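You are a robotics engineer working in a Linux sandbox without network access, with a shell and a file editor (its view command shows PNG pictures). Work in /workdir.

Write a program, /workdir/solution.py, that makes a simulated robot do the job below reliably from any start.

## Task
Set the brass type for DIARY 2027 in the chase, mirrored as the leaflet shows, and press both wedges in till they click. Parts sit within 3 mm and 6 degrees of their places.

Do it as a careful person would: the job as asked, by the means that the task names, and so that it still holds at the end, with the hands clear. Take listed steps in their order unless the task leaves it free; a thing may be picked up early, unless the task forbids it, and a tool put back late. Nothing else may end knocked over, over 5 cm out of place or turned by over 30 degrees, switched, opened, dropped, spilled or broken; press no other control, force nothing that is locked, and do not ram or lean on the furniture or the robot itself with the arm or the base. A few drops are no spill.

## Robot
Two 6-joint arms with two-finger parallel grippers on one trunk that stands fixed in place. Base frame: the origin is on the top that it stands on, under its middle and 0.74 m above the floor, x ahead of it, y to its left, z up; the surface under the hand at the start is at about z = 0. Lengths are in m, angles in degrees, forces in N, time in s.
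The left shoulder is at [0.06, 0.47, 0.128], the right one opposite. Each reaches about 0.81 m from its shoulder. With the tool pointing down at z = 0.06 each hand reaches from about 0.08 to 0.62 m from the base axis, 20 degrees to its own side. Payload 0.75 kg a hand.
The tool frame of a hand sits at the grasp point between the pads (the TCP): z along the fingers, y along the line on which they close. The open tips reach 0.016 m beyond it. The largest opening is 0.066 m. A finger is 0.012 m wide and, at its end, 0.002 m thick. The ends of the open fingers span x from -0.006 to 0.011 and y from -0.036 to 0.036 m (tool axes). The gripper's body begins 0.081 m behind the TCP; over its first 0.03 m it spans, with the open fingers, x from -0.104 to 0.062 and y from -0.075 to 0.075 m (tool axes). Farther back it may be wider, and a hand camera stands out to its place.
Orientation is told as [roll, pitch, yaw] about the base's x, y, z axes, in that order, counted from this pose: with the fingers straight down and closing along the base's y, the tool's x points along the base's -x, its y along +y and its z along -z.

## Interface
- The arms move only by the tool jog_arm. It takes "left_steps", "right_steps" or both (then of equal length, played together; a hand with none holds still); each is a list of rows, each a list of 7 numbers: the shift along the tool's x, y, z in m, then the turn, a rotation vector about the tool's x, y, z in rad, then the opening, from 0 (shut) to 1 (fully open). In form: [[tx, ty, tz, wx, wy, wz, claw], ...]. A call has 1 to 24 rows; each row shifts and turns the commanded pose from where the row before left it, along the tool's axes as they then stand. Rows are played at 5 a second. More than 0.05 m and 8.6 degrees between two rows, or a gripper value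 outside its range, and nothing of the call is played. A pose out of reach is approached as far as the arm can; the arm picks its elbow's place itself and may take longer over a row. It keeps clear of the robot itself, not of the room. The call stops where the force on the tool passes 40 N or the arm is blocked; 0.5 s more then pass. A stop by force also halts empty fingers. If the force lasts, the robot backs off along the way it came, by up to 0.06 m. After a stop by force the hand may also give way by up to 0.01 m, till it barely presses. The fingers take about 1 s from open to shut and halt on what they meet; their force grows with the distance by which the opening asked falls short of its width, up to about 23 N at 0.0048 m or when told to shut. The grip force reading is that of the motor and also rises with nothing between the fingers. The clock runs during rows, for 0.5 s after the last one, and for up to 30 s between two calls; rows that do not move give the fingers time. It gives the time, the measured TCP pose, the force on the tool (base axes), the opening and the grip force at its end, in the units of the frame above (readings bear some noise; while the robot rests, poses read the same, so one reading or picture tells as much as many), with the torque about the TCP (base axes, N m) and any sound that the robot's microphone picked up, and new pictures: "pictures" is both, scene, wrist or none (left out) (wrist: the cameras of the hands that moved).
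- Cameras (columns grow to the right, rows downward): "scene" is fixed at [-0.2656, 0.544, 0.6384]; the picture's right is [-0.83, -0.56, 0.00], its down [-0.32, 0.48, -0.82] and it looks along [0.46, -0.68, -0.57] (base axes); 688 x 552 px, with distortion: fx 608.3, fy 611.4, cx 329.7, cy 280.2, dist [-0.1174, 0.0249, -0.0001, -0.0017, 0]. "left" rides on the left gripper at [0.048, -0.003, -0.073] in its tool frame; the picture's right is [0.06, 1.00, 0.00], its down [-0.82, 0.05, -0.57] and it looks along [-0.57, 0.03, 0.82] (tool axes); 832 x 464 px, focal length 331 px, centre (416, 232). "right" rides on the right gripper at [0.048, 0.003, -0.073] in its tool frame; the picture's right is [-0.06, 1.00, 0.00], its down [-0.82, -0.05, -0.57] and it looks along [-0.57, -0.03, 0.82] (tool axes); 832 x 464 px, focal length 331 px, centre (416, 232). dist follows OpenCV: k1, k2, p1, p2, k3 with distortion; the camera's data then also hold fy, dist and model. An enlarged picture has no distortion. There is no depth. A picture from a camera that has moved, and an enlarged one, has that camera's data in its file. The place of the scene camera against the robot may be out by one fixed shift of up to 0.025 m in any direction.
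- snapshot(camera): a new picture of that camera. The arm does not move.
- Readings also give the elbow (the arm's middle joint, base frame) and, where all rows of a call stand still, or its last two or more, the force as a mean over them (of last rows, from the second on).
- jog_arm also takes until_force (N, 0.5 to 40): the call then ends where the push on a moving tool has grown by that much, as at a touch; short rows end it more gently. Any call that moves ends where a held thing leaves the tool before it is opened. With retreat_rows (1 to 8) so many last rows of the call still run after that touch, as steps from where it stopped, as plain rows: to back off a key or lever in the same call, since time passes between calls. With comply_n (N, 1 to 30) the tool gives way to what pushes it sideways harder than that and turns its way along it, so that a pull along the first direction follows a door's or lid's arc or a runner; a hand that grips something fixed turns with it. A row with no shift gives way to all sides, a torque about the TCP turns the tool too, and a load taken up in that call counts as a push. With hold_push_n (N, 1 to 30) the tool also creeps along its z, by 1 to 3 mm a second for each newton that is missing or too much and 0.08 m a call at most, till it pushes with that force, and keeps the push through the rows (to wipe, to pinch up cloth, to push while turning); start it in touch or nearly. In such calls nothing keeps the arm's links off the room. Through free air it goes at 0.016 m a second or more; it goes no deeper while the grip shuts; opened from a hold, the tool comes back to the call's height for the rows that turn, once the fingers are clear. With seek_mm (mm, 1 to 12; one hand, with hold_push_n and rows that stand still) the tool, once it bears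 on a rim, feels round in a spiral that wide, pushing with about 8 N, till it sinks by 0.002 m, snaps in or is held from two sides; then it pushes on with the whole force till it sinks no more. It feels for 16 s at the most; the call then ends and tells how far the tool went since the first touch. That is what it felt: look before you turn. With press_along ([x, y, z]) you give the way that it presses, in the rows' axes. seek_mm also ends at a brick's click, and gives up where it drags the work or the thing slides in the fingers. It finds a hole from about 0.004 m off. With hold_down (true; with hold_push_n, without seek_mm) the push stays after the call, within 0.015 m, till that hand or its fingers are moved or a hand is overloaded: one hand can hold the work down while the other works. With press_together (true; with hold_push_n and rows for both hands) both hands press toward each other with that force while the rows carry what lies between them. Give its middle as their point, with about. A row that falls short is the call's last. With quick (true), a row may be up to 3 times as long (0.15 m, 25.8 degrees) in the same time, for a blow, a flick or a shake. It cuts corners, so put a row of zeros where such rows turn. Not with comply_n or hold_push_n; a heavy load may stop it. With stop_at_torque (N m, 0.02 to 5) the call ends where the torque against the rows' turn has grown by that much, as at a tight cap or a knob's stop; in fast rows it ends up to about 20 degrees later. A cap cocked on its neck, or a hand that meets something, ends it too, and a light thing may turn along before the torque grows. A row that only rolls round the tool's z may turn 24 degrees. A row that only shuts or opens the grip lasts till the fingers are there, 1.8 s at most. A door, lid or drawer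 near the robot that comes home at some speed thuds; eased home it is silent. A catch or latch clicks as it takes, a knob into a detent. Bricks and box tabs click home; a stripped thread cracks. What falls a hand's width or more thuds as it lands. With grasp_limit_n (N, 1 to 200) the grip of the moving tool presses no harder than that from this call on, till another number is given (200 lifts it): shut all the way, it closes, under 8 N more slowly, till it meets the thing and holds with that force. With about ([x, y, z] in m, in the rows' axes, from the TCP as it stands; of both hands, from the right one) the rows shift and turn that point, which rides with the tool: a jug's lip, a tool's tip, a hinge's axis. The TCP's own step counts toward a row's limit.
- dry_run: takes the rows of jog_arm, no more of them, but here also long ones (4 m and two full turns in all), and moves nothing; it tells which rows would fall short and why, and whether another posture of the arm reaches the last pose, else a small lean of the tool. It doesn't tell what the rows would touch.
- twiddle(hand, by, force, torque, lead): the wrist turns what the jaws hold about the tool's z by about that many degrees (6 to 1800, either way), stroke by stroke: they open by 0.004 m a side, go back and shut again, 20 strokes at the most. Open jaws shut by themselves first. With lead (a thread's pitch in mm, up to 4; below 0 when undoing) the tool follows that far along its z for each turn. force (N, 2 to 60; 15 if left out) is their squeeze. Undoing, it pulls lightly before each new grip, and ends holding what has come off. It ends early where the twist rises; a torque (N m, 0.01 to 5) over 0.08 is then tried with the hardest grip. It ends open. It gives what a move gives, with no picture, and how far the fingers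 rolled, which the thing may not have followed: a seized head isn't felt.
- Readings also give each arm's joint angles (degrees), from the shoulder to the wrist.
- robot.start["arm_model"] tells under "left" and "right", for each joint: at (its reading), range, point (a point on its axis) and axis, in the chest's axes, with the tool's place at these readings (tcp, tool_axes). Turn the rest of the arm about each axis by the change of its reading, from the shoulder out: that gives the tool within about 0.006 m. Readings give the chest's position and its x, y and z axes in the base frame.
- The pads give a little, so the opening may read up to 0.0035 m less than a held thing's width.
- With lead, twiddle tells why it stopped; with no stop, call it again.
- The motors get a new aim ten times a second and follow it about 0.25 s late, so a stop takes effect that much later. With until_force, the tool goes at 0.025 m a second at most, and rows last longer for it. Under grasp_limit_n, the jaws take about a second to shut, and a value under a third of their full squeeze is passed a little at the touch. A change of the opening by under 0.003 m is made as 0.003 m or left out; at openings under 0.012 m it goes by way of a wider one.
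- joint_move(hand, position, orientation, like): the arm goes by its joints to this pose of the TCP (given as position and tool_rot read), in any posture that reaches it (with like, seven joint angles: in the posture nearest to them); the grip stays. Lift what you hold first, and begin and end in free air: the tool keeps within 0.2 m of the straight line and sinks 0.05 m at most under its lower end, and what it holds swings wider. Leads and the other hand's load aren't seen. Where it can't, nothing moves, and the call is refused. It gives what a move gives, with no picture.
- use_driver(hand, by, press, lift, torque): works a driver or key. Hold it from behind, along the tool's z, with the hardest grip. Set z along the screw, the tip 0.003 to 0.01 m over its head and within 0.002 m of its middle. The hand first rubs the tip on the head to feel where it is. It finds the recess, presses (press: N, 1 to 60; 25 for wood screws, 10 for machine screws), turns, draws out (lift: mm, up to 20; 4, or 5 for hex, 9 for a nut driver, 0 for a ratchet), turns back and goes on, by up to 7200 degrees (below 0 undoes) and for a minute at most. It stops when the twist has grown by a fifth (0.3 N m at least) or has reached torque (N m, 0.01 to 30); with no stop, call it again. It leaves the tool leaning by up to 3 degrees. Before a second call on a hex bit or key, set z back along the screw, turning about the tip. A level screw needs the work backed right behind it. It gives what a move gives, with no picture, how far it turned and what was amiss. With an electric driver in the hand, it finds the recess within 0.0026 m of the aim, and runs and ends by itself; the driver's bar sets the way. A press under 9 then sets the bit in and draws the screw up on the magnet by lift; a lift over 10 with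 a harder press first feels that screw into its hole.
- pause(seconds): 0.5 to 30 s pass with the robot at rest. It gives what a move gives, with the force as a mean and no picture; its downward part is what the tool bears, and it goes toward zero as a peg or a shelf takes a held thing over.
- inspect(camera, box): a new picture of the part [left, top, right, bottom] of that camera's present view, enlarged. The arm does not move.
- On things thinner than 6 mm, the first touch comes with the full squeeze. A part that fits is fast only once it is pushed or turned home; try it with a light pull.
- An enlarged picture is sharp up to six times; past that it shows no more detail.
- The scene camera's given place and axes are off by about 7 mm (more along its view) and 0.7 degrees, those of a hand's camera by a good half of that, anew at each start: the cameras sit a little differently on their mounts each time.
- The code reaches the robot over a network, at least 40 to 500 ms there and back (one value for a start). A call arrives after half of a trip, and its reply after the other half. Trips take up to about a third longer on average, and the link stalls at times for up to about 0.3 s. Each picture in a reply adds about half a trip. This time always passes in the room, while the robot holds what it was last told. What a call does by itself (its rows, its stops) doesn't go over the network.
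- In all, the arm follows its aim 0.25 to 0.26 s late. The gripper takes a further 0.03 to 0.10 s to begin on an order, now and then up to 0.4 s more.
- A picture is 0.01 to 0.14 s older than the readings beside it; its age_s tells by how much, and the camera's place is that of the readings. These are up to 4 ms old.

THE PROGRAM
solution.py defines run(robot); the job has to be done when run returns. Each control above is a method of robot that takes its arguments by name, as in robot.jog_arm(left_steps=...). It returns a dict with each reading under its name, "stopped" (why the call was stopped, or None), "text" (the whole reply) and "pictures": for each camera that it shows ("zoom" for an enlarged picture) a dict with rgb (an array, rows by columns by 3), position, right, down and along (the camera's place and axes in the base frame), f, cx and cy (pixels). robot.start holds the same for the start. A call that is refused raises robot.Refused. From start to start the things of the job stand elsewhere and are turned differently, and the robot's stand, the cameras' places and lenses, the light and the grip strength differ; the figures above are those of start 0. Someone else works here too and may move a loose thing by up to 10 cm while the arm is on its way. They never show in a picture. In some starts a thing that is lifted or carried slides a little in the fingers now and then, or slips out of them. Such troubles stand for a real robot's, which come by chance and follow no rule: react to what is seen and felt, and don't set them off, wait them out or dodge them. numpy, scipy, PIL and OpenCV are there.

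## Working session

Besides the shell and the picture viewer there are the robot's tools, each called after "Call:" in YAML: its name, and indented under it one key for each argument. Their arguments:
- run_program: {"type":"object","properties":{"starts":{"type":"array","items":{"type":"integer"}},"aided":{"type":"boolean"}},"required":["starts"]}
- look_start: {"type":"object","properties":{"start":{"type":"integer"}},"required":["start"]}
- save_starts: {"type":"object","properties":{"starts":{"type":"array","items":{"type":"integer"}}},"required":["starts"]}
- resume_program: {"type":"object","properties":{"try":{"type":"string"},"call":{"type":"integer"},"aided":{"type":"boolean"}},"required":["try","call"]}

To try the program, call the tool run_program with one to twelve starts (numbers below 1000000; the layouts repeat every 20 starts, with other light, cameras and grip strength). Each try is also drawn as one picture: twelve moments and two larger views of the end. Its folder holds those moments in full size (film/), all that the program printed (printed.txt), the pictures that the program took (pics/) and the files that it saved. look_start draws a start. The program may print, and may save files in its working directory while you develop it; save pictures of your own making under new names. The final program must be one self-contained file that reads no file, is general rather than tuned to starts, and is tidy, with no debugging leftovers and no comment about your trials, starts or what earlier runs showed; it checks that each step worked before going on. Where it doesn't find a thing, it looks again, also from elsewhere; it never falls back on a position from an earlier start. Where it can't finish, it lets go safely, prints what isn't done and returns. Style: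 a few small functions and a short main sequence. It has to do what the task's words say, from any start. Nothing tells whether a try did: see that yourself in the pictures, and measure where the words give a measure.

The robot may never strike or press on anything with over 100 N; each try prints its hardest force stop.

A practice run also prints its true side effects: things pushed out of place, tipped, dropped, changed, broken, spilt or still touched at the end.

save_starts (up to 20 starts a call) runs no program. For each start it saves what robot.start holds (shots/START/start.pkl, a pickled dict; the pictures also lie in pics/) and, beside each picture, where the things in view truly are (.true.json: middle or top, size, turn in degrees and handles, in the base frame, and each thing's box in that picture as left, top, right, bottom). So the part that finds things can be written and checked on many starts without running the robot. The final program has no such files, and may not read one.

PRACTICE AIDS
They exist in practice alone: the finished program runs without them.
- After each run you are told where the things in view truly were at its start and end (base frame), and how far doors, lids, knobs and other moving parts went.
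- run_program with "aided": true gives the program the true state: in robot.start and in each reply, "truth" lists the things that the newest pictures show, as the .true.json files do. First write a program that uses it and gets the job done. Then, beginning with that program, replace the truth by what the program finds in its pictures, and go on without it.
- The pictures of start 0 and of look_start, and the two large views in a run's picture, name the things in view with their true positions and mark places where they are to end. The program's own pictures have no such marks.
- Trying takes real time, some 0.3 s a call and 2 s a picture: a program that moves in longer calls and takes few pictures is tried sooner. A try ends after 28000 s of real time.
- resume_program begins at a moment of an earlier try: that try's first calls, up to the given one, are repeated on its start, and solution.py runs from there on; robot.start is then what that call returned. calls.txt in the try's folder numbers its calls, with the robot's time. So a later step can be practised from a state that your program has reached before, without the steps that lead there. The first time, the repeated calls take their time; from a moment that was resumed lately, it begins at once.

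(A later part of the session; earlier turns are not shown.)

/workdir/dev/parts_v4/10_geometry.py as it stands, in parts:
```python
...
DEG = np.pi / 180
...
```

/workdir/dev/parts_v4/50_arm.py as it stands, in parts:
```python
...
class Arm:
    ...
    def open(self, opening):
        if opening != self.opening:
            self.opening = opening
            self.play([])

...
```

```bash
cd /workdir && cat parts/85_handle.py parts/90_main.py dev/logging.inc
```

```text
# ---------------------------------------------------------------- taking pieces and putting them down

AHEAD = (416, 135)


def carried(arm):
    return arm.grip() @ arm.in_hand


def holding(arm):
    """Tells whether the fingers stand as far apart as the held piece is wide."""
    return abs(arm.width + MM - span(arm.held.name, inverse(arm.in_hand))) < 3.5 * MM


def see_held(bench, arm, view):
    """Measures how the held piece sits between the fingers; a slide is believed only where it fits clearly better."""
    def fit(reach, along, about):
        axes = np.kron(np.eye(2), arm.mount[:3, :3])
        prior = axes.T @ np.diag(1 / np.array([along, 0.4 * MM, along, DEG, about, DEG]) ** 2) @ axes
        return fit_shape(view, SHAPES[arm.held.name], inverse(arm.mount) @ arm.in_hand, reach, prior, boxes, 100)

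    boxes = surroundings(bench, view, piece_at(arm.held.name, carried(arm), 0))
    steady, slid = fit(2.5 * MM, 0.7 * MM, 0.6 * DEG), fit(9 * MM, 4 * MM, 10 * DEG)
    best = slid if slid.score > 1.15 * steady.score else steady
    note("   held", view.number, round(steady.score, 2), round(slid.score, 2), round(best.seen), np.round(step_between(arm.in_hand, arm.mount @ best.pose) * U, 1), arm.width)
    if best.score < 0.22 or not holding(arm):
        raise Trouble(f"the {arm.held.name} is not seen between the fingers")
    arm.in_hand = arm.mount @ best.pose


def come_down_on(bench, arm, piece, grip, play):
    """Takes a last look at a piece and brings the fingers round it, opened wider than it by some play."""
    arm.open(span(piece.name, grip) + play)
    bench.travel(arm, arm.solve(piece.pose @ grip @ shift(z=-HOVER)))
    view = close_up(arm, piece.pose[:3, 3])
    found = polish(bench, view, piece, surroundings(bench, view, piece))
    note("   hover", view.number, round(found.merit, 2), np.round(step_between(piece.pose, found.pose) * U, 1))
    moved, turned = gap_between(piece.pose, found.pose)
    if not believable(found) or moved > 8 * MM or turned > 12 * DEG:
        raise Trouble(f"the {piece.name} does not lie as it did")
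    piece.pose = found.pose
    arm.settle(piece.pose @ grip @ shift(z=-18 * MM), 2 * MM)
    arm.settle(piece.pose @ grip)


def pick(bench, arm, piece, grip, play):
    come_down_on(bench, arm, piece, grip, play)
    in_hand = pose(inverse(grip)[:3, :3], apply(inverse(arm.grip()), piece.pose[:3, 3]) * [1, 0, 1])
    arm.open(0)
    arm.held, arm.in_hand = piece, in_hand
    bench.loose = [other for other in bench.loose if other is not piece]
    note("   gripped", arm.width, np.round(step_between(inverse(grip), in_hand) * U, 1))
    squeeze = span(piece.name, grip) - arm.width
    if not holding(arm):
        bench.loose.append(let_go(arm))
        raise Trouble(f"the fingers did not close on the {piece.name}")
    if piece.name != "quad":
        bench.squeezes.append(squeeze)
    elif abs(squeeze - np.median(bench.squeezes) - 0.35 * MM) > 0.6 * MM:
        bench.loose.append(let_go(arm))
        piece.pose, piece.known = piece.pose @ turn(Z, 90 * DEG), abs(squeeze) < 2.5 * MM and abs(grip[2, 1]) < 0.5
        raise Trouble("the quad's width shows that it lies the other way round")
    arm.slide(shift(z=HOVER) @ arm.grip())
    see_held(bench, arm, arm.look(2, AHEAD))


def let_go(arm):
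    """Opens the fingers and backs off; gives the piece, with the pose in which it was left."""
    piece, piece.pose = arm.held, carried(arm)
    arm.held = None
    arm.open(max(arm.width + MM, span(piece.name, inverse(arm.in_hand))) + PLAY)
    arm.slide(arm.grip() @ shift(z=-HOVER))
    return piece


def put_down(bench, arm, place):
    bench.travel(arm, arm.solve(shift(z=HOVER) @ place @ inverse(arm.in_hand)))
    with contextlib.suppress(Trouble):
        see_held(bench, arm, arm.look(2, AHEAD))
    arm.settle(shift(z=8 * MM) @ place @ inverse(arm.in_hand), 2 * MM)
    arm.slide(shift(z=-0.5 * MM) @ place @ inverse(arm.in_hand), 2 * MM, free=False)
    bench.loose.append(let_go(arm))


# ---------------------------------------------------------------- setting pieces in the chase

TILT, ASIDE, DIPPED = 9 * DEG, 4 * MM, 9.7 * MM


def see_chase(bench, arm, view, unsure):
    """Measures from close by where the chase lies; tells whether enough of it was seen."""
    blocks = bench.pieces() + ([block(carried(arm), SHAPES[arm.held.name].half)] if arm.held else [])
    fit = fit_shape(view, SHAPES["chase"], inverse(view.camera) @ level(bench.chase), 2 * unsure + MM,
                    doubt(view, unsure, 0.8 * MM, 0.3 * DEG, unsure / 0.07), occluders(view, blocks), 80)
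    note("   chase", view.number, round(fit.score, 2), round(fit.seen), np.round(step_between(bench.chase, view.camera @ fit.pose) * U, 2))
    seen = fit.score > 0.15 and fit.seen > 9
    if seen:
        bench.chase = view.camera @ fit.pose
    return seen


def sight(bench, arm, zoom=2, unsure=0.7 * MM):
    view = arm.look(zoom, AHEAD)
    see_held(bench, arm, view)
    return see_chase(bench, arm, view, unsure)


def misplacement(bench, arm, place):
    """How far the held piece is from a pose in the chase's frame."""
    return step_between(place, inverse(bench.chase) @ carried(arm))


def cocked(place, side, aside, height, tilt=TILT):
    """A pose over a place in a slot, with the piece's edge on one side raised and the piece shifted that way."""
    foot = shift(*place[:2, 3], SLOT_FLOOR)
    return shift(0, side * aside, height) @ foot @ turn(X, side * tilt) @ inverse(foot) @ place


def grip_for(bench, arm, place):
    """The grip's pose that puts the held piece at a pose in the chase's frame."""
    grip = bench.chase @ place @ inverse(arm.in_hand)
    if leeway(arm.solve(grip)) < -1 * DEG:
        raise Trouble(f"the {arm.held.name} has turned too far in the fingers")
    return grip


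def easier_side(bench, arm, seat):
    def cost(side):
        grip = bench.chase @ cocked(seat, side, ASIDE, POISED) @ inverse(arm.in_hand)
        return effort(arm, grip[None])[0] + hazard(arm, grip, arm.width, bench.blocks()), -arm.spare(arm.solve(grip))

    return min((1, -1), key=cost)


def vantage(bench, arm, place):
    """Joint angles, high over a pose in the chase's frame, from which the camera sees the chase past the fingers."""
    offsets = np.array(list(itertools.product(range(-60, 61, 30), (-30, 0, 30), [48]))) * MM
    grips = np.array([shift(*offset) for offset in offsets]) @ place @ inverse(arm.in_hand)
    joints = arm.solve(bench.chase @ grips)
    barred = (arm.spare(joints) < 0) | (clearance(arm, joints, bench.blocks()) < 5 * MM)
    return joints[np.argmin(blindness(arm, grips) + 10 * norm(offsets[:, :2], axis=1) + 10 * barred)]


def line_up(bench, arm, place):
    """Brings the held piece, by sight, to just above the rim over a pose in the chase's frame."""
    bench.travel(arm, vantage(bench, arm, place))
    seen = sight(bench, arm, 1.6, 3 * MM)
    arm.settle(grip_for(bench, arm, shift(z=30 * MM) @ place), 2 * MM)
    if not (sight(bench, arm, 2, 1 * MM if seen else 3 * MM) or seen):
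        raise Trouble("the chase is not where it was")
    for _ in range(3):
        arm.settle(grip_for(bench, arm, shift(z=POISED) @ place))
        sight(bench, arm)
        error = misplacement(bench, arm, shift(z=POISED) @ place)
        note("   error", np.round(error * U, 2))
        if np.all(np.abs(error) < [1.5 * MM, 1.5 * MM, 2 * MM, 1.5 * DEG, 1.5 * DEG, 1.2 * DEG]):
            break


def lower(bench, arm, place, side, height):
    """Dips the piece's low edge into the slot, moves it up to the wall, and rights it on the way down."""
    def move(*where):
        arm.slide(grip_for(bench, arm, cocked(place, side, *where)), 1.5 * MM, free=False)
        note("   lower", side, np.round(np.array(where[:2]) * 1e3, 1), np.round(step_between(place, inverse(bench.chase) @ carried(arm)) * U, 1), arm.force)
        return misplacement(bench, arm, place)[2]

    for deeper in (0, 1.5 * MM, 3 * MM):
        if move(ASIDE, DIPPED - deeper) < DIPPED + 0.6 * MM:
            break
    for beyond in (2 * MM, 3 * MM, 4 * MM):
        move(-beyond, DIPPED)
        reached = move(-0.7 * MM, 5 * MM, 0.7 * TILT)
        if not 7.3 * MM < reached < 10.3 * MM:
            break
    if reached > 7.3 * MM:
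        return False
    move(0, height, 0)
    sight(bench, arm)
    error = misplacement(bench, arm, shift(z=height) @ place)
    return error[2] < 4 * MM and abs(error[1]) < 2.5 * MM and norm(error[3:]) < 12 * DEG


def slide_home(bench, arm, seat):
    for beyond in np.array([1, 2.5, 4]) * MM:
        arm.slide(grip_for(bench, arm, shift(beyond, 0, 0.7 * MM) @ seat), 1.5 * MM, free=False)
        note("   home", np.round(misplacement(bench, arm, seat) * U, 1), arm.force)
        if misplacement(bench, arm, seat)[0] > -0.6 * MM:
            break


def insert(bench, arm, seat, room):
    """Lowers the held piece a little short of its seat, elsewhere at each attempt, and slides it home."""
    wedge, side = arm.held.name == "wedge", easier_side(bench, arm, seat)
    arm.held.earlier_clicks = bench.clicks()
    for gap in np.array([1, 2, 0]) * MM if wedge else room + np.array([4, 6.5, 3]) * MM:
        line_up(bench, arm, cocked(shift(-gap) @ seat, side, ASIDE, 0))
        if lower(bench, arm, shift(-gap) @ seat, side, 3 * MM if wedge else 1 * MM):
            break
        arm.slide(shift(z=HOVER) @ arm.grip(), free=False)
    else:
        raise Trouble(f"the {arm.held.name} does not go into its slot")
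    if not wedge:
        slide_home(bench, arm, seat)
    piece = let_go(arm)
    bench.loose.append(piece)
    confirm(bench, arm, piece, seat)


def seated(bench, view, piece, seat):
    """Measures a piece that was just set; gives how far it stands short of its seat, or None if it isn't in it."""
    before = bench.chase
    see_chase(bench, view.arm, view, 2 * MM)
    place = bench.chase @ inverse(before) @ piece.pose
    boxes = surroundings(bench, view, piece)
    found = max((polish(bench, view, piece_at(piece.name, guess, 0), boxes, 3)
                 for guess in (bench.chase @ seat, place, place @ turn(Z, np.pi))), key=lambda fit: fit.evidence)
    piece.pose = found.pose
    error = min((step_between(seat @ twin, inverse(bench.chase) @ found.pose) for twin in SHAPES[piece.name].twins), key=norm)
    note("   placed", view.number, piece.name, round(found.merit, 2), np.round(error * U, 1))
    piece.known = found.merit > 0.3
    if piece.known and np.all(np.abs(error[:3]) < 4 * MM) and norm(error[3:]) < 10 * DEG:
        return max(-error[0], 0)


def confirm(bench, arm, piece, seat):
    """Counts a piece as placed once it is seen in its seat, if need be from a second viewpoint."""
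    short = seated(bench, arm.look(1.8, AHEAD), piece, seat)
    if short is None:
        spot = (bench.chase @ seat)[:3, 3]
        short = seated(bench, close_up(approach(bench, spot) or arm, spot, 0.2), piece, seat)
    if short is None:
        bench.dropped = True
        raise Trouble(f"the {piece.name} does not sit in its place")
    piece.pose = shift(-short) @ seat
    bench.loose = [other for other in bench.loose if other is not piece]
    bench.placed.append(piece)


def lock(bench):
    """Presses the wedge that was set last down with shut fingers, harder and harder till it clicks."""
    wedge = bench.placed[-1]
    if bench.clicks() > wedge.earlier_clicks:
        return
    top = shift(*wedge.pose[:3, 3] + Z * SHAPES["wedge"].half[2])
    grips = np.array([top @ turn(Z, yaw * DEG) @ turn(X, roll * DEG) @ turn(Y, pitch * DEG) @ pose(DOWN)
                      for yaw in range(0, 360, 15) for roll in (-8, 0, 8) for pitch in (-16, -8, 0, 8, 16)])
    costs = np.array([effort(arm, bench.chase @ grips) + blindness(arm, grips) for arm in bench.arms])
    side, k = np.unravel_index(costs.argmin(), costs.shape)
    arm = bench.arms[side]
    arm.open(0)
    for height in (HOVER, 12 * MM):
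        bench.travel(arm, arm.solve(shift(z=height) @ bench.chase @ grips[k]))
        if not see_chase(bench, arm, arm.look(1.6, AHEAD), 2 * MM):
            raise Trouble("the chase is not where it was")
    grip = bench.chase @ grips[k]
    arm.settle(shift(z=7 * MM) @ grip)
    arm.slide(shift(z=1.5 * MM) @ grip, 2 * MM, free=False)
    for force in range(4, 45, 4):
        grip[2, 3] = arm.grip()[2, 3]
        arm.push(grip, -force * Z)
        note("   press", force, np.round(step_between(bench.chase @ grips[k], arm.grip()) * U, 1), arm.force, arm.clicks)
        if bench.clicks() > wedge.earlier_clicks or norm(arm.force) > 34:
            break
    arm.push(grip, 0.1 * Z)
    arm.slide(shift(z=HOVER) @ grip, free=False)
    if bench.clicks() == wedge.earlier_clicks:
        raise Trouble("a wedge did not click")


# ---------------------------------------------------------------- the job

LINES = {SLOT_SIDE: ("D", "I", "A", "R", "Y"), -SLOT_SIDE: ("2", "0", "2", "7", "quad")}


def candidates(bench, name, tried):
    """The loose pieces that may be the one named, the likeliest first."""
    named = sorted((piece for piece in bench.loose if piece.name == name), key=lambda piece: -piece.merit)
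    unread = [piece for piece in bench.loose if piece.name == "brass" and name in FACES]
    return [piece for piece in named + unread if not any(together(piece, other) for other in tried)]


def find(bench, name):
    """Gives a loose piece of this name, just measured; looks round again for one that is not where it was."""
    for piece in bench.loose:
        if piece.known and piece.name == name:
            piece.known = False
            return piece
    tried = []
    for pattern in (None, dict(across=(0.27,)), dict(distance=0.33, across=(0.12, 0.42))):
        if pattern:
            survey(bench, name == "quad", **pattern)
        while candidates(bench, name, tried):
            guess = candidates(bench, name, tried)[0]
            arm = approach(bench, guess.pose[:3, 3])
            if arm:
                view = arm.look(1.6)
                take_stock(bench, [view])
                if name == "quad":
                    home_in(bench, view, guess)
            for piece in candidates(bench, name, tried):
                if arm and together(piece, guess) and examine(bench, arm, piece, name):
                    bench.loose = [other for other in bench.loose if other is piece or not other.name == name == "quad"]
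                    return piece
            tried.append(guess)
            bench.loose = [piece for piece in bench.loose if piece is not guess or name != "quad"]
    raise Trouble(f"the {name} can't be found")


def look_round(bench):
    """Lists what lies on the table; the grey quad is hard to tell from afar, so it is made sure of at once."""
    survey(bench)
    with contextlib.suppress(Trouble):
        find(bench, "quad")


def next_seat(bench, name, line):
    """Where a piece belongs, in the chase's frame, and how far its neighbour stands short of its own seat."""
    half = SHAPES[name].half
    row = [piece for piece in bench.placed if piece.pose[1, 3] * line > 0]
    end = SLOT_END - sum(2 * SHAPES[piece.name].half[0] for piece in row)
    room = end - row[-1].pose[0, 3] + SHAPES[row[-1].name].half[0] if row else 0
    return shift(0.3 * MM - SLOT_END + half[0] if name == "wedge" else end - half[0], line, SLOT_FLOOR + half[2]), room


def set_piece(bench, name, line):
    """Brings a piece to its seat, by way of the table where no one grip serves for both."""
    seat, room = next_seat(bench, name, line)
    for regrasp_cost in (2.7, 5, 8, 12):
        piece = find(bench, name)
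        move = plan(bench, piece, seat, PLAY, regrasp_cost) or plan(bench, piece, seat, PLAY / 2, regrasp_cost)
        if not move:
            raise Trouble(f"no hand can take the {name} where it lies")
        note(name, move.arm.name, show(piece.pose), "stop" if move.seat is None else "seat", np.round((piece.pose @ move.grip)[:3, 2], 2), round(move.arm.reply["time_s"]))
        pick(bench, move.arm, piece, move.grip, move.play)
        if move.seat is not None:
            return insert(bench, move.arm, move.seat, room)
        put_down(bench, move.arm, move.stop)
    raise Trouble(f"no grip brings the {name} to its seat")


def free_hand(bench):
    """Lifts the working hand clear and puts back what it holds, or notes where that has fallen."""
    arm = bench.busy
    if not arm.synced:
        arm.sync()
    spot = arm.grip()[:3, 3]
    if spot[2] < 60 * MM:
        arm.slide(shift(z=HOVER) @ arm.grip(), free=False)
    if arm.held and holding(arm):
        put_down(bench, arm, arm.held.pose)
    elif arm.held:
        bench.loose.append(piece_at(arm.held.name, shift(*spot[:2], bench.floor(spot) + 12 * MM), 2))
        arm.held, bench.dropped = None, True
    arm.open(FULL_OPENING)


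def find_chase_again(bench, arm):
    view = bench.chase is not None and overview(bench, arm, bench.chase[:3, 3], 0.3)
    if not (view and see_chase(bench, arm, view, 3 * MM)):
        view, fit = first_sighting(bench, arm)
        bench.chase = level(view.camera @ fit.pose)


def persist(bench, step, *details):
    """Does a step; after a trouble it frees the hand, finds the chase again and starts the step afresh."""
    for attempt in range(7):
        try:
            if attempt and bench.busy:
                free_hand(bench)
                find_chase_again(bench, bench.busy)
            return step(bench, *details)
        except Trouble as trouble:
            note("TROUBLE", trouble, round(bench.arms[0].reply["time_s"]), round(bench.arms[1].reply["time_s"]))
            print("Trouble:", trouble)
    raise Trouble("the same step went wrong too often")


def withdraw(bench):
    with contextlib.suppress(Trouble):
        free_hand(bench)
    with contextlib.suppress(Trouble):
        bench.park(bench.busy)


def run(robot):
    bench = Bench(robot)
    todo = [("find the chase", calibrate), ("look round the table", look_round)]
    todo += [(f"set the {name}", set_piece, name, line) for line, names in LINES.items() for name in names]
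    for which, line in zip(("upper", "lower"), LINES):
        todo += [(f"set the {which} wedge", set_piece, "wedge", line), (f"press the {which} wedge", lock)]
    try:
        while todo:
            persist(bench, *todo[0][1:])
            todo.pop(0)
    except Trouble:
        print("Not done:", ", ".join(step[0] for step in todo))
    if bench.busy:
        withdraw(bench)
import pickle,time,traceback,sys
LOG=[]; MOVES=[]; TAG=['']; NOTES=open('notes.txt','w')
np.set_printoptions(suppress=True,linewidth=200)
U=np.repeat([1e3,1/DEG],3)
def show(T): return np.round(np.r_[T[:3,3]*1e3,Rotation.from_matrix(T[:3,:3]).as_euler('xyz',degrees=True)],1)
import warnings; warnings.filterwarnings('ignore',message='Gimbal')
def note(*a): print(*a,file=NOTES,flush=True)
BENCH=[]
_init=Bench.__init__
def init(self,robot): _init(self,robot); BENCH.append(self)
Bench.__init__=init
def chain():
    f=sys._getframe(2); out=[]
    while f and f.f_code.co_name!='run': out.append(f.f_code.co_name); f=f.f_back
    return out
_look=Arm.look
def look(self,*a,**k):
    v=_look(self,*a,**k); v.number=len(LOG); b=BENCH[0]; c=chain()
    LOG.append(dict(tag='survey' if 'survey_views' in c else 'tour' if 'tour_chase' in c else c[0],chain=c,h=self.name,pic=dict(rgb=cv2.imencode('.jpg',v.rgb,[1,95,cv2.IMWRITE_JPEG_SAMPLING_FACTOR,cv2.IMWRITE_JPEG_SAMPLING_FACTOR_444])[1],f=v.f,cx=v.centre[0]+.5,cy=v.centre[1]+.5),joints=v.joints,width=v.width,mount=self.mount,offsets=self.offsets.copy(),tip=self.tip,time=self.reply['time_s'],
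        chase=b.chase,held=self.held and self.held.name,in_hand=getattr(self,'in_hand',None),placed=[(p.name,p.pose) for p in b.placed],loose=[(p.name,p.pose) for p in b.loose]))
    return v
Arm.look=look
_play=Arm.play
def play(self,*a,**k):
    try: return _play(self,*a,**k)
    finally:
        r=self.reply
        MOVES.append(dict(h=self.name,opening=self.opening,chain=chain(),command=self.command.copy(),joints=self.joints.copy(),grip=self.grip(),force=self.force,torque=r[self.name+'_ft_torque'],width=self.width,gf=r[self.name+'_grasp_force'],time=r['time_s'],stopped=r['stopped'],lag=self.lag.copy(),pic=len(LOG),extra={k:v for k,v in r.items() if not k.startswith(('left','right','chest','pictures','text','time','stopped'))}))
        odd=[l for l in r['text'].splitlines() if not l.startswith(('left','right','chest','time'))]
        if odd and odd!=getattr(self,'odd',None): note('   TEXT',round(r['time_s']),odd)
        self.odd=odd
Arm.play=play
def dump(**k):
    with open('log.pkl','wb') as f: pickle.dump(LOG+[dict(tag='end',moves=MOVES,**k)],f)
_run=run
def run(robot):
    try: _run(robot)
    except Exception: traceback.print_exc(file=NOTES); print(traceback.format_exc()[-600:])
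    finally:
        b=BENCH[0]; NOTES.flush(); dump(chase=b.chase,trays=b.trays,leaflet=b.leaflet,placed=[(p.name,p.pose) for p in b.placed])
        print('placed',len(b.placed),'clicks',[a.clicks for a in b.arms])
```

```bash
cd /workdir && for f in dev/t36.py dev/t37.py dev/t38.py dev/load.py dev/ed.py dev/mkstate.py dev/state.inc; do echo "=== $f"; cut -c1-260 $f; done; ls runs | tail -30; df -h /workdir | tail -1
```

```text
=== dev/t36.py
import pickle,numpy as np
np.set_printoptions(suppress=True,linewidth=200)
D=pickle.load(open('/tmp/lagdata.pkl','rb')); DEG=np.pi/180
def test(useg,qb,qs,qw=0,R=.22,minmove=.15,label=''):
    res=[];rev=[]
    for k,d in D.items():
        x=np.array([[0,0,-.12,0],[.1,-.15,-.5,-.07],[0,-.12,-.25,-.05],[0,-.4,-.1,-.05],[0,-.3,-.2,0],[0,0,-.1,0]]) if useg else np.array([[0,0,-.12,0],[1.2,0,-1,0],[.45,0,-.45,0],[0,0,-.1,0],[0,0,-.2,0],[0,0,-.1,0]])
        P=np.tile(np.diag([.3,.03,.15,.02])**2,(6,1,1)); last=np.zeros(6)
        for q,dc,dq,err,g,sw,t in d:
            s=np.sign(dc); g=g*useg; A=np.c_[np.ones(6),g,s,s*np.abs(g)]
            P[:,0,0]+=(qs if sw[0] else qb)**2; P[:,2,2]+=(qw*sw[0])**2
            e=np.degrees(err)-(A*x).sum(1); ok=(np.abs(dq)>.15*DEG)&(dq*dc>0)
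            if not sw[0]: res.append(np.where(ok,e,np.nan)); rev.append(np.where(ok&(s!=last),e,np.nan))
            last=np.where(ok,s,last)
            use=(np.abs(dq)>minmove*DEG)&(dq*dc>0)
            PA=np.einsum('jab,jb->ja',P,A); K=PA/((A*PA).sum(1)+R**2)[:,None]*use[:,None]
            x=x+K*e[:,None]; P=P-K[:,:,None]*PA[:,None]
    f=lambda R:(np.round(np.sqrt(np.nanmean(R**2,0)),3),np.round(np.nanpercentile(np.abs(R),99,axis=0),2))
    print(useg,qb,qs,qw,minmove,*f(np.array(res)),'rev',f(np.array(rev))[0],flush=True)
for a in ((1,.03,.1),(1,.06,.15),(1,.1,.2),(1,.02,.05),(1,.06,.15,.03),(1,.06,.15,0,.22,.03),(0,.06,.2,.08),(0,.06,.3,.15),(0,.06,.2,.03)): test(*a)
=== dev/t37.py
import pickle,numpy as np
np.set_printoptions(suppress=True,linewidth=200)
D=pickle.load(open('/tmp/lagdata.pkl','rb')); DEG=np.pi/180
def test(qb,k,kall,R=.22):
    res=[]
    for key,d in D.items():
        x=np.array([[0,0,-.12,0],[.1,-.15,-.5,-.07],[0,-.12,-.25,-.05],[0,-.4,-.1,-.05],[0,-.3,-.2,0],[0,0,-.1,0]])
        P=np.tile(np.diag([.3,.03,.15,.02])**2,(6,1,1))
        for q,dc,dq,err,g,sw,t in d:
            s=np.sign(dc); A=np.c_[np.ones(6),g,s,s*np.abs(g)]
            P[:,0,0]+=qb**2+(k*dq/DEG)**2+(kall*np.abs(dq).max()/DEG)**2
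            e=np.degrees(err)-(A*x).sum(1); ok=(np.abs(dq)>.15*DEG)&(dq*dc>0)
            if not sw[0]: res.append(np.where(ok,e,np.nan))
            PA=np.einsum('jab,jb->ja',P,A); K=PA/((A*PA).sum(1)+R**2)[:,None]*ok[:,None]
            x=x+K*e[:,None]; P=P-K[:,:,None]*PA[:,None]
    R_=np.array(res); print(qb,k,kall,np.round(np.sqrt(np.nanmean(R_**2,0)),3),np.round(np.nanpercentile(np.abs(R_),99,axis=0),2),flush=True)
for a in ((.06,0,0),(.1,0,0),(.06,.005,0),(.06,.01,0),(.04,.02,0),(.06,0,.003),(.04,0,.006),(.04,.01,.003)): test(*a)
=== dev/t38.py
exec(open('/workdir/dev/load.py').read())
import os
PLAN = np.dstack(np.meshgrid(np.arange(-80, 80), np.arange(-58, 58), [33]))*1.
PLAN=np.stack(np.meshgrid(np.arange(-80, 80), np.arange(-58, 58), 33),-1)[:,:,0]*MM
def strange(bench, view):
    faces, bodies = np.zeros((2,) + PLAN.shape[:2], np.float32)
    for piece in bench.placed:
        shape, middle = SHAPES[piece.name], piece.pose[:2, 3]
        bodies[np.all(np.abs(PLAN[..., :2] - middle) < shape.half[:2] + 4 * MM, axis=2)] = 1
        for points in getattr(shape, "rings", [])[:1]:
            cv2.fillPoly(faces, [np.int32(16 * (points + (middle - PLAN[0, 0, :2]) / MM)) for points in shape.rings], 1, shift=4)
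    brass = np.float32(view.yellowness - view.redness > 0.24)
    shine = brass * view.smooth[..., 1]
    grid = apply(bench.chase, PLAN)
    (brass, seen), (shine, _) = [from_above(view, image, grid[..., :2], grid[..., 2].mean()) for image in (brass, shine)]
    shine = np.float32(shine > 0.6 * np.percentile(shine[seen & (faces > 0)], 80)) if (seen&(faces>0)).any() else shine*0
    odd = np.where(bodies, 2*np.abs(cv2.GaussianBlur(shine - faces, (0, 0), 1.5)), brass) * seen
    return cv2.GaussianBlur(odd, (0, 0), 6),odd,shine,faces
ims=[]
for run in sorted(os.listdir('runs')):
    if run[:3] not in ('021',): continue
    L=rawlog(run); ns=[n for n,l in enumerate(L[:-1]) if 'find_chase_again' in l['chain'] and l['placed']][:3]
    for n in ns:
        b,a,v=at(run,L,n); b.chase=L[n+1]['chase']; s,odd,sh,fa=strange(b,v); k=np.unravel_index(s.argmax(),s.shape)
        print(run,n,round(float(s.max()),2),PLAN[k]*1e3)
        g=apply(b.chase,PLAN); im=from_above(v,v.rgb,g[...,:2],.033)[0]
        ims.append(np.vstack([im,np.uint8(np.dstack([sh,fa,np.clip(odd,0,1)])*255)]))
sheet(ims,7,'pics/a.png',1.5)
=== dev/load.py
import glob,pickle,sys,time
import warnings; warnings.filterwarnings('ignore',message='Gimbal')
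for f in sorted(glob.glob('/workdir/parts/*.py')):
    exec(compile(open(f).read(),f,'exec'))
sys.path[:0]=['/workdir/dev','/workdir']
from an4 import sheet
np.set_printoptions(suppress=True,linewidth=200)
def camread(p):
    u,_,vt=np.linalg.svd(np.c_[p['right'],p['down'],p['along']]); return pose(u@vt,p['position'])
def overlay(v,shape,T,im=None,col=(0,255,0),k=2,boxes=()):
    if im is None: im=cv2.resize(v.rgb,None,fx=k,fy=k,interpolation=cv2.INTER_CUBIC)
    P,t,c,w=visible_edges(v,shape,T,boxes)
    a=(v.pixel(P)-.3*t+.5)*k-.5; b=(v.pixel(P)+.3*t+.5)*k-.5
    for p,q in zip(a,b): cv2.line(im,tuple(np.int32(p*16).tolist()),tuple(np.int32(q*16).tolist()),col,1,cv2.LINE_AA,4)
    return im
def loadlog(fn):
    L=pickle.load(open(fn,'rb'))
    for l in L:
        if 'pic' in l and l['pic']['rgb'].ndim<3: l['pic']['rgb']=cv2.imdecode(l['pic']['rgb'],1)
    return L
class FakeRobot:
    def __init__(s,k): s.start=pickle.load(open(f'/workdir/shots/{k%20}/start.pkl','rb'))
def views_of(L,arms):
    V=[]
    for l in L:
        if 'pic' not in l: continue
        a=arms[l['h']]; v=View(l['pic'],np.eye(4)); v.arm,v.joints,v.width,v.tag,v.l=a,l['joints'],l['width'],l['tag'],l; v.number=len(V); a.orient(v); V.append(v)
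    return V
U=np.repeat([1e3,1/DEG],3)
def show(T): return np.round(np.r_[T[:3,3]*1e3,Rotation.from_matrix(T[:3,:3]).as_euler('xyz',degrees=True)],1)
def bench_of(run):
    k=int(run.rsplit('start',1)[1]); L=loadlog(run+'/log.pkl'); b=Bench(FakeRobot(k)); arms={a.name:a for a in b.arms}
    for l in L:
        if 'pic' in l: a=arms[l['h']]; a.mount,a.offsets,a.tip=l['mount'],l['offsets'],l['tip']
    b.chase=L[-1].get('chase'); return b,views_of(L,arms),L[-1]
NAMES={'nought':'0','two':'2','seven':'7','six':'6','quad':'quad','wedge':'wedge'}
def short(t):
    w=t['name'].split()[-1]; return NAMES.get(w,w.upper() if len(w)==1 else None)
def note(*a): print(*a)
ROWS=(("D","I","A","R","Y","wedge"),("2","0","2","7","quad","wedge"))
def rawlog(run): return pickle.load(open(f'/workdir/runs/{run}/log.pkl','rb'))
def at(run,L,n):
    """bench and view as they were at look n"""
    l=dict(L[n]); l['pic']=dict(l['pic']); l['pic']['rgb']=cv2.imdecode(l['pic']['rgb'],1) if l['pic']['rgb'].ndim<3 else l['pic']['rgb']
    b=Bench(FakeRobot(0)); arms={a.name:a for a in b.arms}; b.unseen=[]; b.trays=L[-1]['trays']; b.leaflet=L[-1]['leaflet']
    for x in L[:n+1]: a=arms[x['h']]; a.mount,a.offsets,a.tip,a.joints,a.width=x['mount'],x['offsets'],x['tip'],x['joints'],x['width']
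    v=views_of([l],arms)[0]; v.number=n; b.busy=a; b.chase=l['chase']
    b.placed=[piece_at(m,T,1) for m,T in l['placed']]; b.loose=[piece_at(m,T,1) for m,T in l['loose']]
    if l['held']: a.held,a.in_hand=piece_at(l['held'],np.eye(4),1),l['in_hand']
    return b,a,v
=== dev/ed.py
def sub(f,a,b):
    s=open(f).read(); assert s.count(a)==1,(f,a,s.count(a)); open(f,'w').write(s.replace(a,b))
def between(f,a,b,new):
    s=open(f).read(); i=s.index(a); j=s.index(b,i); open(f,'w').write(s[:i]+new+s[j:])
=== dev/mkstate.py
# usage: mkstate.py run picnumber  -> dev/state.inc (restore(robot) gives the bench as it was at that look), prints the call number
import sys,pickle,base64,numpy as np
exec(open('/workdir/dev/load.py').read())
run,n=sys.argv[1],int(sys.argv[2]); L=pickle.load(open(f'runs/{run}/log.pkl','rb')); l=L[n]; end=L[-1]
arms={}
for x in L[:n+1]:
    arms[x['h']]=dict(mount=x['mount'],offsets=x['offsets'],tip=x['tip'])
for m in end['moves']:
    if m['pic']<=n: arms[m['h']].update(lag=m['lag'],command=m['command'],opening=m.get('opening'))
S=dict(arms=arms,h=l['h'],chase=l['chase'],placed=l['placed'],loose=l['loose'],held=l['held'],in_hand=l['in_hand'],trays=end['trays'],leaflet=[(b.pose,b.half) for b in end['leaflet']])
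def plain(x):
    if isinstance(x,np.ndarray): return x.tolist()
    if isinstance(x,dict): return {k:plain(v) for k,v in x.items()}
    if isinstance(x,(list,tuple)): return [plain(v) for v in x]
    return str(x) if isinstance(x,str) else x
open('dev/state.inc','w').write('STATE='+repr(plain(S))+'''
def restore(robot):
    S=STATE; A=np.array
    start=dict(robot.start); start['pictures']={h:robot.snapshot(camera=h)['pictures'][h] for h in ('left','right')}
    b=Bench(SimpleNamespace(start=start)); b.robot=robot; b.unseen=[]
    for a in b.arms:
        a.robot=robot; s=S['arms'][a.name]
        for k in ('mount','offsets','tip','lag','command'): setattr(a,k,A(s[k]))
        a.synced=True; a.opening=s['opening'] if s['opening'] is not None else a.width
        if a.name==S['h']:
            b.busy=a
            if S['held']: a.held=piece_at(S['held'],np.eye(4),1); a.in_hand=A(S['in_hand']); a.opening=0
    b.chase=A(S['chase']); b.trays=[A(t) for t in S['trays']]; b.leaflet=[block(A(p),h) for p,h in S['leaflet']]
    b.placed=[piece_at(n,A(p),1) for n,p in S['placed']]; b.loose=[piece_at(n,A(p),1) for n,p in S['loose']]
    return b
''')
calls=[x.split() for x in open(f'runs/{run}/calls.txt')]
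print(l['chain'],l['time'],[c for c in calls if c[0].isdigit() and abs(float(c[1])-l['time'])<1.5])
=== dev/state.inc
STATE={'arms': {'left': {'mount': [[0.06432576425254359, -0.8157653677846517, -0.5747947988425938, 0.045701931855063084], [0.9979287300274458, 0.05219823013463214, 0.03759779989070121, -0.00024661866655325757], [-0.0006677118655563763, -0.5760227508475545, 0.8
def restore(robot):
    S=STATE; A=np.array
    start=dict(robot.start); start['pictures']={h:robot.snapshot(camera=h)['pictures'][h] for h in ('left','right')}
    b=Bench(SimpleNamespace(start=start)); b.robot=robot; b.unseen=[]
    for a in b.arms:
        a.robot=robot; s=S['arms'][a.name]
        for k in ('mount','offsets','tip','lag','command'): setattr(a,k,A(s[k]))
        a.synced=True; a.opening=s['opening'] if s['opening'] is not None else a.width
        if a.name==S['h']:
            b.busy=a
            if S['held']: a.held=piece_at(S['held'],np.eye(4),1); a.in_hand=A(S['in_hand']); a.opening=0
    b.chase=A(S['chase']); b.trays=[A(t) for t in S['trays']]; b.leaflet=[block(A(p),h) for p,h in S['leaflet']]
    b.placed=[piece_at(n,A(p),1) for n,p in S['placed']]; b.loose=[piece_at(n,A(p),1) for n,p in S['loose']]
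    return b
018_start43
018_start44
018_start45
018_start47
018_start51
019_start45
019_start48
019_start49
019_start50
019_start52
019_start53
019_start54
019_start55
019_start58
019_start59
019_start60
019_start61
020_start61
021_start56
021_start57
021_start62
021_start63
021_start64
021_start65
021_start66
021_start67
021_start68
021_start70
021_start80
021_start81
/dev/vda        252G  6.5G   75G   8% /
```

```bash
cd /workdir && for f in dev/t34.py dev/t35.py; do echo "=== $f"; cut -c1-260 $f; done; ls /tmp/lagdata.pkl; grep -n "TROUBLE" runs/021_*/notes.txt | cut -c1-160
```

```text
=== dev/t34.py
exec(open('/workdir/dev/load.py').read())
MM_=pickle.load(open('/tmp/moves.pkl','rb'))
def load_of(q):
    def height(q):
        t,e=forward(q,np.zeros(3)); w=t[...,:3,3]-WRIST*t[...,:3,2]
        c=(t@np.array([-.02,0,-.12,1]))[...,:3]
        return 1.0*e[...,2]+.6*w[...,2]+.9*c[...,2]
    return (height(q+1e-4*np.eye(6))-height(q))/1e-4*9.8
D={}
for r,M in MM_.items():
    prev={}
    for m in M:
        h=m['h']; p=prev.get(h); prev[h]=m
        if p is None or m['stopped'] or p['stopped'] or 'follow' not in m['chain']: continue
        dc,dq,err=m['command']-p['command'],m['joints']-p['joints'],m['joints']-m['command']
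        sweep='sweep' in m['chain']; free=sweep or 'settle' in m['chain'] or m['chain'][2] in('pick','let_go')
        if free: D.setdefault((r,h),[]).append((m['joints'],dc,dq,err,load_of(m['joints']),np.full(6,sweep),np.full(6,m['time'])))
D={k:np.array(v) for k,v in D.items()}; pickle.dump(D,open('/tmp/lagdata.pkl','wb'))
for j in range(6):
    C=[];R=[]
    for k,d in D.items():
        q,dc,dq,err,g,sw,t=d[:,:,j].T; ok=(np.abs(dq)>.15*DEG)&(dq*dc>0); s=np.sign(dc)
        A=np.c_[np.ones(len(q)),g,s,s*np.abs(g),s*sw,s*np.log(np.abs(dq)/DEG+1e-3)*(1-sw)][ok]; y=np.degrees(err[ok])
        if len(y)<60: continue
        c=np.linalg.solve(A.T@A+1e-3*np.eye(6),A.T@y); C.append(c); e=y-A@c; R.append([e[sw[ok]==0].std(),e[sw[ok]==1].std(),g[ok].mean(),g[ok].std()])
    print(j,'mean',np.round(np.mean(C,0),2),'sd',np.round(np.std(C,0),2),'res',np.round(np.mean(R,0),3))
=== dev/t35.py
import pickle,numpy as np
np.set_printoptions(suppress=True,linewidth=200)
D=pickle.load(open('/tmp/lagdata.pkl','rb')); DEG=np.pi/180
F=np.arange(1,400,.25)
for j in range(6):
    P=[];pk=[];ac=[];pairs=[]
    for k,d in D.items():
        q,dc,dq,err,g,sw,t=d[:,:,j].T; ok=(np.abs(dq)>.15*DEG)&(dq*dc>0); s=np.sign(dc)
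        A=np.c_[np.ones(len(q)),g,s,s*np.abs(g)][ok]; y=np.degrees(err[ok])
        if len(y)<120: continue
        c=np.linalg.solve(A.T@A+1e-3*np.eye(4),A.T@y); e=y-A@c; Q=q[ok]; S=s[ok]
        p=np.abs(np.exp(1j*F[:,None]*Q)@e)*2/len(e); P.append(p); pk.append((F[p.argmax()],round(p.max(),2)))
        a,b=np.triu_indices(len(e),1); pairs.append(np.c_[np.abs(Q[a]-Q[b])/DEG,b-a,S[a]*S[b],e[a]*e[b]/e.var()])
    pairs=np.concatenate(pairs)
    print(j,[(float(a),float(b)) for a,b in pk[:12]])
    for same in (1,-1):
        m=pairs[:,2]==same
        print('   same' if same==1 else '   opp ','by angle',np.round([pairs[m&(pairs[:,0]>=a)&(pairs[:,0]<b),3].mean() for a,b in zip([0,.1,.25,.5,1,2,4,8,16],[.1,.25,.5,1,2,4,8,16,32])],2),'by lag',np.round([pairs[m&(pairs[:,1]==n),3].mean() for n in (1,2,3,
/tmp/lagdata.pkl
runs/021_start56/notes.txt:118:TROUBLE the right arm did not get there: stopped in row 9 (right hand): the held thing left the tool; the commanded pose is now t
runs/021_start56/notes.txt:162:TROUBLE the 2 does not go into its slot 680 606
runs/021_start56/notes.txt:192:TROUBLE the left arm did not get there: stopped in row 8 (left hand): the held thing left the tool; the commanded pose is now the
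runs/021_start56/notes.txt:194:TROUBLE the 0 can't be found 953 1011
runs/021_start56/notes.txt:196:TROUBLE the 0 can't be found 1230 1240
runs/021_start56/notes.txt:198:TROUBLE the 0 can't be found 1456 1466
runs/021_start56/notes.txt:200:TROUBLE the 0 can't be found 1683 1692
runs/021_start56/notes.txt:202:TROUBLE the 0 can't be found 1901 1841
runs/021_start56/notes.txt:204:TROUBLE the 0 can't be found 2095 2104
runs/021_start63/notes.txt:227:TROUBLE the right arm did not get there: stopped in row 13 (right hand): the held thing left the tool; the commanded pose is now 
runs/021_start65/notes.txt:146:TROUBLE the Y does not go into its slot 685 518
runs/021_start66/notes.txt:27:TROUBLE no hand can take the I where it lies 344 274
runs/021_start66/notes.txt:30:TROUBLE no hand can take the I where it lies 370 274
runs/021_start66/notes.txt:77:TROUBLE the fingers did not close on the A 613 274
runs/021_start66/notes.txt:115:TROUBLE the A does not go into its slot 778 689
runs/021_start66/notes.txt:337:TROUBLE the quad does not go into its slot 1330 1446
runs/021_start67/notes.txt:158:TROUBLE the right arm did not get there: out of reach 622 750
runs/021_start67/notes.txt:166:TROUBLE the right arm did not get there: stopped in row 12 (right hand): the held thing left the tool; the commanded pose is now 
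runs/021_start67/notes.txt:178:TROUBLE the 2 can't be found 1047 1113
runs/021_start67/notes.txt:183:TROUBLE the 2 does not lie as it did 1160 1146
runs/021_start67/notes.txt:307:TROUBLE the right arm did not get there: stopped in row 18 (right hand): the held thing left the tool; the commanded pose is now 
runs/021_start68/notes.txt:63:TROUBLE the left arm did not get there: stopped in row 7 (left hand): the held thing left the tool; the commanded pose is now the 
runs/021_start68/notes.txt:279:TROUBLE the wedge does not go into its slot 1174 1068
runs/021_start70/notes.txt:85:TROUBLE the left arm did not get there: stopped in row 10 (left hand): the held thing left the tool; the commanded pose is now the
runs/021_start81/notes.txt:94:TROUBLE the fingers did not close on the Y 481 461
```

```bash
cd /workdir && python dev/t35.py | grep -v '^[0-9]' | cut -c1-220; sed -n 120,162p runs/021_start56/notes.txt | cut -c1-170
```

```text
   same by angle [ 0.12  0.13  0.09  0.11  0.11  0.04  0.02  0.01 -0.03] by lag [0.25 0.23 0.2  0.19 0.17 0.22]
   opp  by angle [ 0.   -0.01  0.04 -0.02  0.03  0.01  0.01  0.01 -0.  ] by lag [0.37 0.28 0.31 0.28 0.22 0.2 ]
   same by angle [ 0.15  0.09  0.08 -0.01  0.01  0.   -0.03 -0.03 -0.02] by lag [0.38 0.31 0.2  0.12 0.15 0.06]
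   opp  by angle [ 0.05  0.03  0.03 -0.01 -0.01  0.03  0.01 -0.   -0.01] by lag [0.35 0.19 0.17 0.15 0.09 0.08]
   same by angle [ 0.11  0.08  0.09  0.04  0.06  0.03  0.03  0.   -0.01] by lag [0.37 0.3  0.22 0.14 0.14 0.08]
   opp  by angle [ 0.08  0.04  0.07  0.04  0.08  0.05  0.03  0.02 -0.  ] by lag [0.45 0.28 0.25 0.19 0.17 0.1 ]
   same by angle [ 0.15  0.15  0.12  0.05  0.07  0.03 -0.   -0.07 -0.1 ] by lag [0.19 0.14 0.06 0.03 0.01 0.05]
   opp  by angle [ 0.04  0.03  0.04  0.04  0.07  0.04  0.01 -0.03  0.02] by lag [0.17 0.09 0.13 0.06 0.08 0.01]
   same by angle [ 0.1   0.06  0.08  0.02  0.01  0.03  0.03  0.01 -0.02] by lag [0.36 0.29 0.23 0.19 0.19 0.1 ]
   opp  by angle [0.05 0.12 0.07 0.06 0.02 0.02 0.03 0.02 0.  ] by lag [0.37 0.28 0.22 0.21 0.14 0.18]
   same by angle [ 0.16  0.11  0.18  0.11  0.1   0.07  0.03 -0.02 -0.02] by lag [0.22 0.15 0.11 0.01 0.09 0.1 ]
   opp  by angle [ 0.08  0.11  0.08  0.1   0.09  0.1   0.08 -0.02  0.01] by lag [0.21 0.18 0.19 0.1  0.09 0.03]
   examine 2 79 [19.7 19.1 18.2  3.6  2.9] [0.33 0.35 0.31 0.28 0.27] [ 232.8 -208.9    8.5  -47.9   89.9  119.7]
   examine 2 80 [34.5 28.9 26.4  7.3  5.4] [0.33 0.35 0.31 0.23 0.27] [ 232.8 -208.9    8.5  -47.9   89.9  119.7]
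2 right [ 232.8 -208.9    8.5  -47.9   89.9  119.7] stop [ 0.69 -0.15 -0.71] 556
   hover 81 0.31 [-0.8  0.7  0.4 -0.   0.1  0. ]
   gripped 0.0245 [0.3 0.  0.4 0.  0.  0. ]
   held 82 0.24 0.26 49 [ 0.8 -0.  -0.4  0.1 -0.1  0.2] 0.0245
   held 83 0.23 0.24 49 [-0.1  0.   0.1 -0.1  0.2  0.1] 0.0245
   examine 2 85 [33.] [0.49] [240.6 -70.6  10.2   0.2   0.   36.6]
2 left [240.6 -70.6  10.2   0.2   0.   36.6] seat [-0.07 -0.05 -1.  ] 503
   hover 86 0.51 [-2.  -0.9  1.2 -0.2 -0.2 -0.3]
   gripped 0.0245 [-0.6  0.  -1.1 -0.  -0.   0. ]
   held 87 0.53 0.52 49 [ 0.4  0.1 -0.  -0.1  0.  -0. ] 0.0245
   held 88 0.52 0.52 49 [ 0.  -0.   0.   0.1  0.1  0. ] 0.0245
   chase 88 0.51 100 [-0.19  0.1   0.03  0.06 -0.3  -0.21]
   held 89 0.5 0.5 49 [ 0.  0.  0. -0.  0. -0.] 0.0245
   chase 89 0.59 52 [ 0.13 -0.22 -0.34 -0.05  0.24 -0.01]
   held 90 0.5 0.5 49 [-0.  -0.   0.   0.2 -0.  -0. ] 0.0245
   chase 90 0.64 44 [-0.07  0.01 -0.02  0.01  0.01 -0.  ]
   error [-0.71 -0.52 -0.58 -0.18  0.18  0.28]
   lower -1 [4.  9.7] [ 1.2 -1.9  8.6 -8.9  0.  -0.3] [ 0.22 -0.85  5.66]
   lower -1 [-2.   9.7] [ 1.3  9.9 15.  -8.2 -0.1 -0.2] [-1.12  4.34 -1.24]
   lower -1 [-0.7  5. ] [-0.6  6.2 11.1 -4.9 -0.2 -0.2] [ 0.67 -6.47  4.32]
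   held 91 0.52 0.53 49 [-0.   0.  -0.  -0.2  0.1  0.1] 0.0245
   chase 91 0.54 93 [ 0.12  0.01  0.27 -0.02 -0.27 -0.07]
   held 92 0.5 0.5 49 [-0.   0.   0.   0.  -0.1 -0.1] 0.0245
   chase 92 0.56 53 [-0.16 -0.01 -0.29 -0.05  0.23  0.02]
   held 93 0.5 0.5 49 [-0.  -0.  -0.   0.2 -0.  -0. ] 0.0245
   chase 93 0.63 45 [0.   0.22 0.03 0.07 0.06 0.08]
   error [-0.25  0.01 -0.86  0.31 -0.07 -0.17]
   lower -1 [4.  9.7] [ 0.1 -3.   8.8 -9.  -0.1  0.1] [-0.28  0.28  0.77]
   lower -1 [-2.   9.7] [ 0.5 12.9 15.4 -7.5 -0.   0.3] [-1.05  4.67 -0.88]
   lower -1 [-0.7  5. ] [-0.4  5.2 11.1 -4.9 -0.1  0.1] [ 1.94 -5.77  4.48]
   held 94 0.51 0.52 49 [-0.   0.   0.  -0.3  0.1  0.1] 0.0245
   chase 94 0.52 96 [ 0.07 -0.02  0.28  0.03 -0.29 -0.07]
   held 95 0.49 0.5 49 [-0.   0.   0.  -0.  -0.  -0.1] 0.0245
   chase 95 0.57 51 [-0.02 -0.07 -0.09 -0.08  0.24  0.01]
   held 96 0.5 0.5 49 [-0.  -0.   0.   0.2 -0.  -0. ] 0.0245
   chase 96 0.64 42 [-0.24 -0.1  -0.15  0.07  0.04 -0.02]
   error [ 0.07 -0.14 -0.33  0.08 -0.09 -0.29]
   lower -1 [4.  9.7] [-0.6 -3.   9.2 -9.1 -0.  -0.2] [-0.05 -0.92  1.42]
   lower -1 [-2.   9.7] [ 0.3 12.2 13.7 -7.8  0.   0.3] [-0.87  4.2  -1.01]
   lower -1 [-0.7  5. ] [-0.1  4.4 11.3 -5.7  0.   0.1] [ 1.44 -4.84  4.14]
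TROUBLE the 2 does not go into its slot 680 606
```

```bash
cd /workdir && cat > dev/t39.py <<'E'
import pickle,numpy as np
np.set_printoptions(suppress=True,linewidth=200)
D=pickle.load(open('/tmp/lagdata.pkl','rb')); DEG=np.pi/180
def test(L,opp,R=.22,qb=.06):
    res=[];size=[];same=[]
    for key,d in D.items():
        x=np.array([[0,0,-.12,0],[.1,-.15,-.5,-.07],[0,-.12,-.25,-.05],[0,-.4,-.1,-.05],[0,-.3,-.2,0],[0,0,-.1,0]])
        P=np.tile(np.diag([.3,.03,.15,.02])**2,(6,1,1)); left=np.zeros(6); last=np.zeros(6)
        for q,dc,dq,err,g,sw,t in d:
            s=np.sign(dc)*(np.abs(dc)>.01*DEG); A=np.c_[np.ones(6),g,s,s*np.abs(g)]
            P[:,0,0]+=qb**2+(.005*dq/DEG)**2
            e=np.degrees(err)-(A*x).sum(1); ok=(np.abs(dq)>.15*DEG)&(dq*dc>0)
            e2=e-left*np.where(s==last,1,opp)*np.exp(-np.abs(dq)/DEG/L)
            if not sw[0]: res.append(np.where((np.abs(dq)>.04*DEG)&(dq*dc>0),e2,np.nan)); size.append(np.abs(dq)/DEG); same.append(s==last)
            PA=np.einsum('jab,jb->ja',P,A); K=PA/((A*PA).sum(1)+R**2)[:,None]*ok[:,None]
            x=x+K*e[:,None]; P=P-K[:,:,None]*PA[:,None]
            left=np.where(s!=0,np.degrees(err)-(A*x).sum(1),left); last=np.where(s!=0,s,last)
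    R_,S,M=np.array(res),np.array(size),np.array(same); print(L,opp)
    for m,nm in ((M,'same'),(~M,'opp ')):
        print('   ',nm,*[np.round([np.sqrt(np.nanmean(R_[:,j][m[:,j]&(S[:,j]>=a)&(S[:,j]<b)]**2)) for j in (0,1,2,4)],2) for a,b in ((0,.3),(.3,1),(1,3),(3,99))])
for a in ((1e-3,0),(.5,0),(1,.5),(2,1)): test(*a)
E
python dev/t39.py
```

```text
0.001 0
    same [0.1  0.35 0.22 0.21] [0.11 0.17 0.26 0.24] [0.12 0.17 0.26 0.25] [0.11 0.19 0.32 0.26]
    opp  [0.1  0.53 0.22 0.2 ] [0.14 0.18 0.28 0.25] [0.11 0.19 0.31 0.28] [0.16 0.18 0.28 0.24]
0.5 0
    same [0.08 0.17 0.18 0.15] [0.12 0.18 0.25 0.24] [0.12 0.17 0.26 0.25] [0.11 0.19 0.32 0.26]
    opp  [0.1  0.53 0.22 0.2 ] [0.14 0.18 0.28 0.25] [0.11 0.19 0.31 0.28] [0.16 0.18 0.28 0.24]
1 0.5
    same [0.08 0.2  0.18 0.14] [0.14 0.19 0.25 0.25] [0.12 0.18 0.25 0.26] [0.11 0.19 0.32 0.26]
    opp  [0.1  0.55 0.23 0.21] [0.14 0.22 0.28 0.27] [0.11 0.19 0.31 0.29] [0.16 0.18 0.28 0.24]
2 1
    same [0.08 0.21 0.18 0.14] [0.15 0.21 0.26 0.27] [0.13 0.19 0.25 0.26] [0.11 0.2  0.33 0.26]
    opp  [0.11 0.59 0.28 0.25] [0.15 0.41 0.31 0.31] [0.12 0.23 0.31 0.29] [0.16 0.18 0.28 0.24]
```

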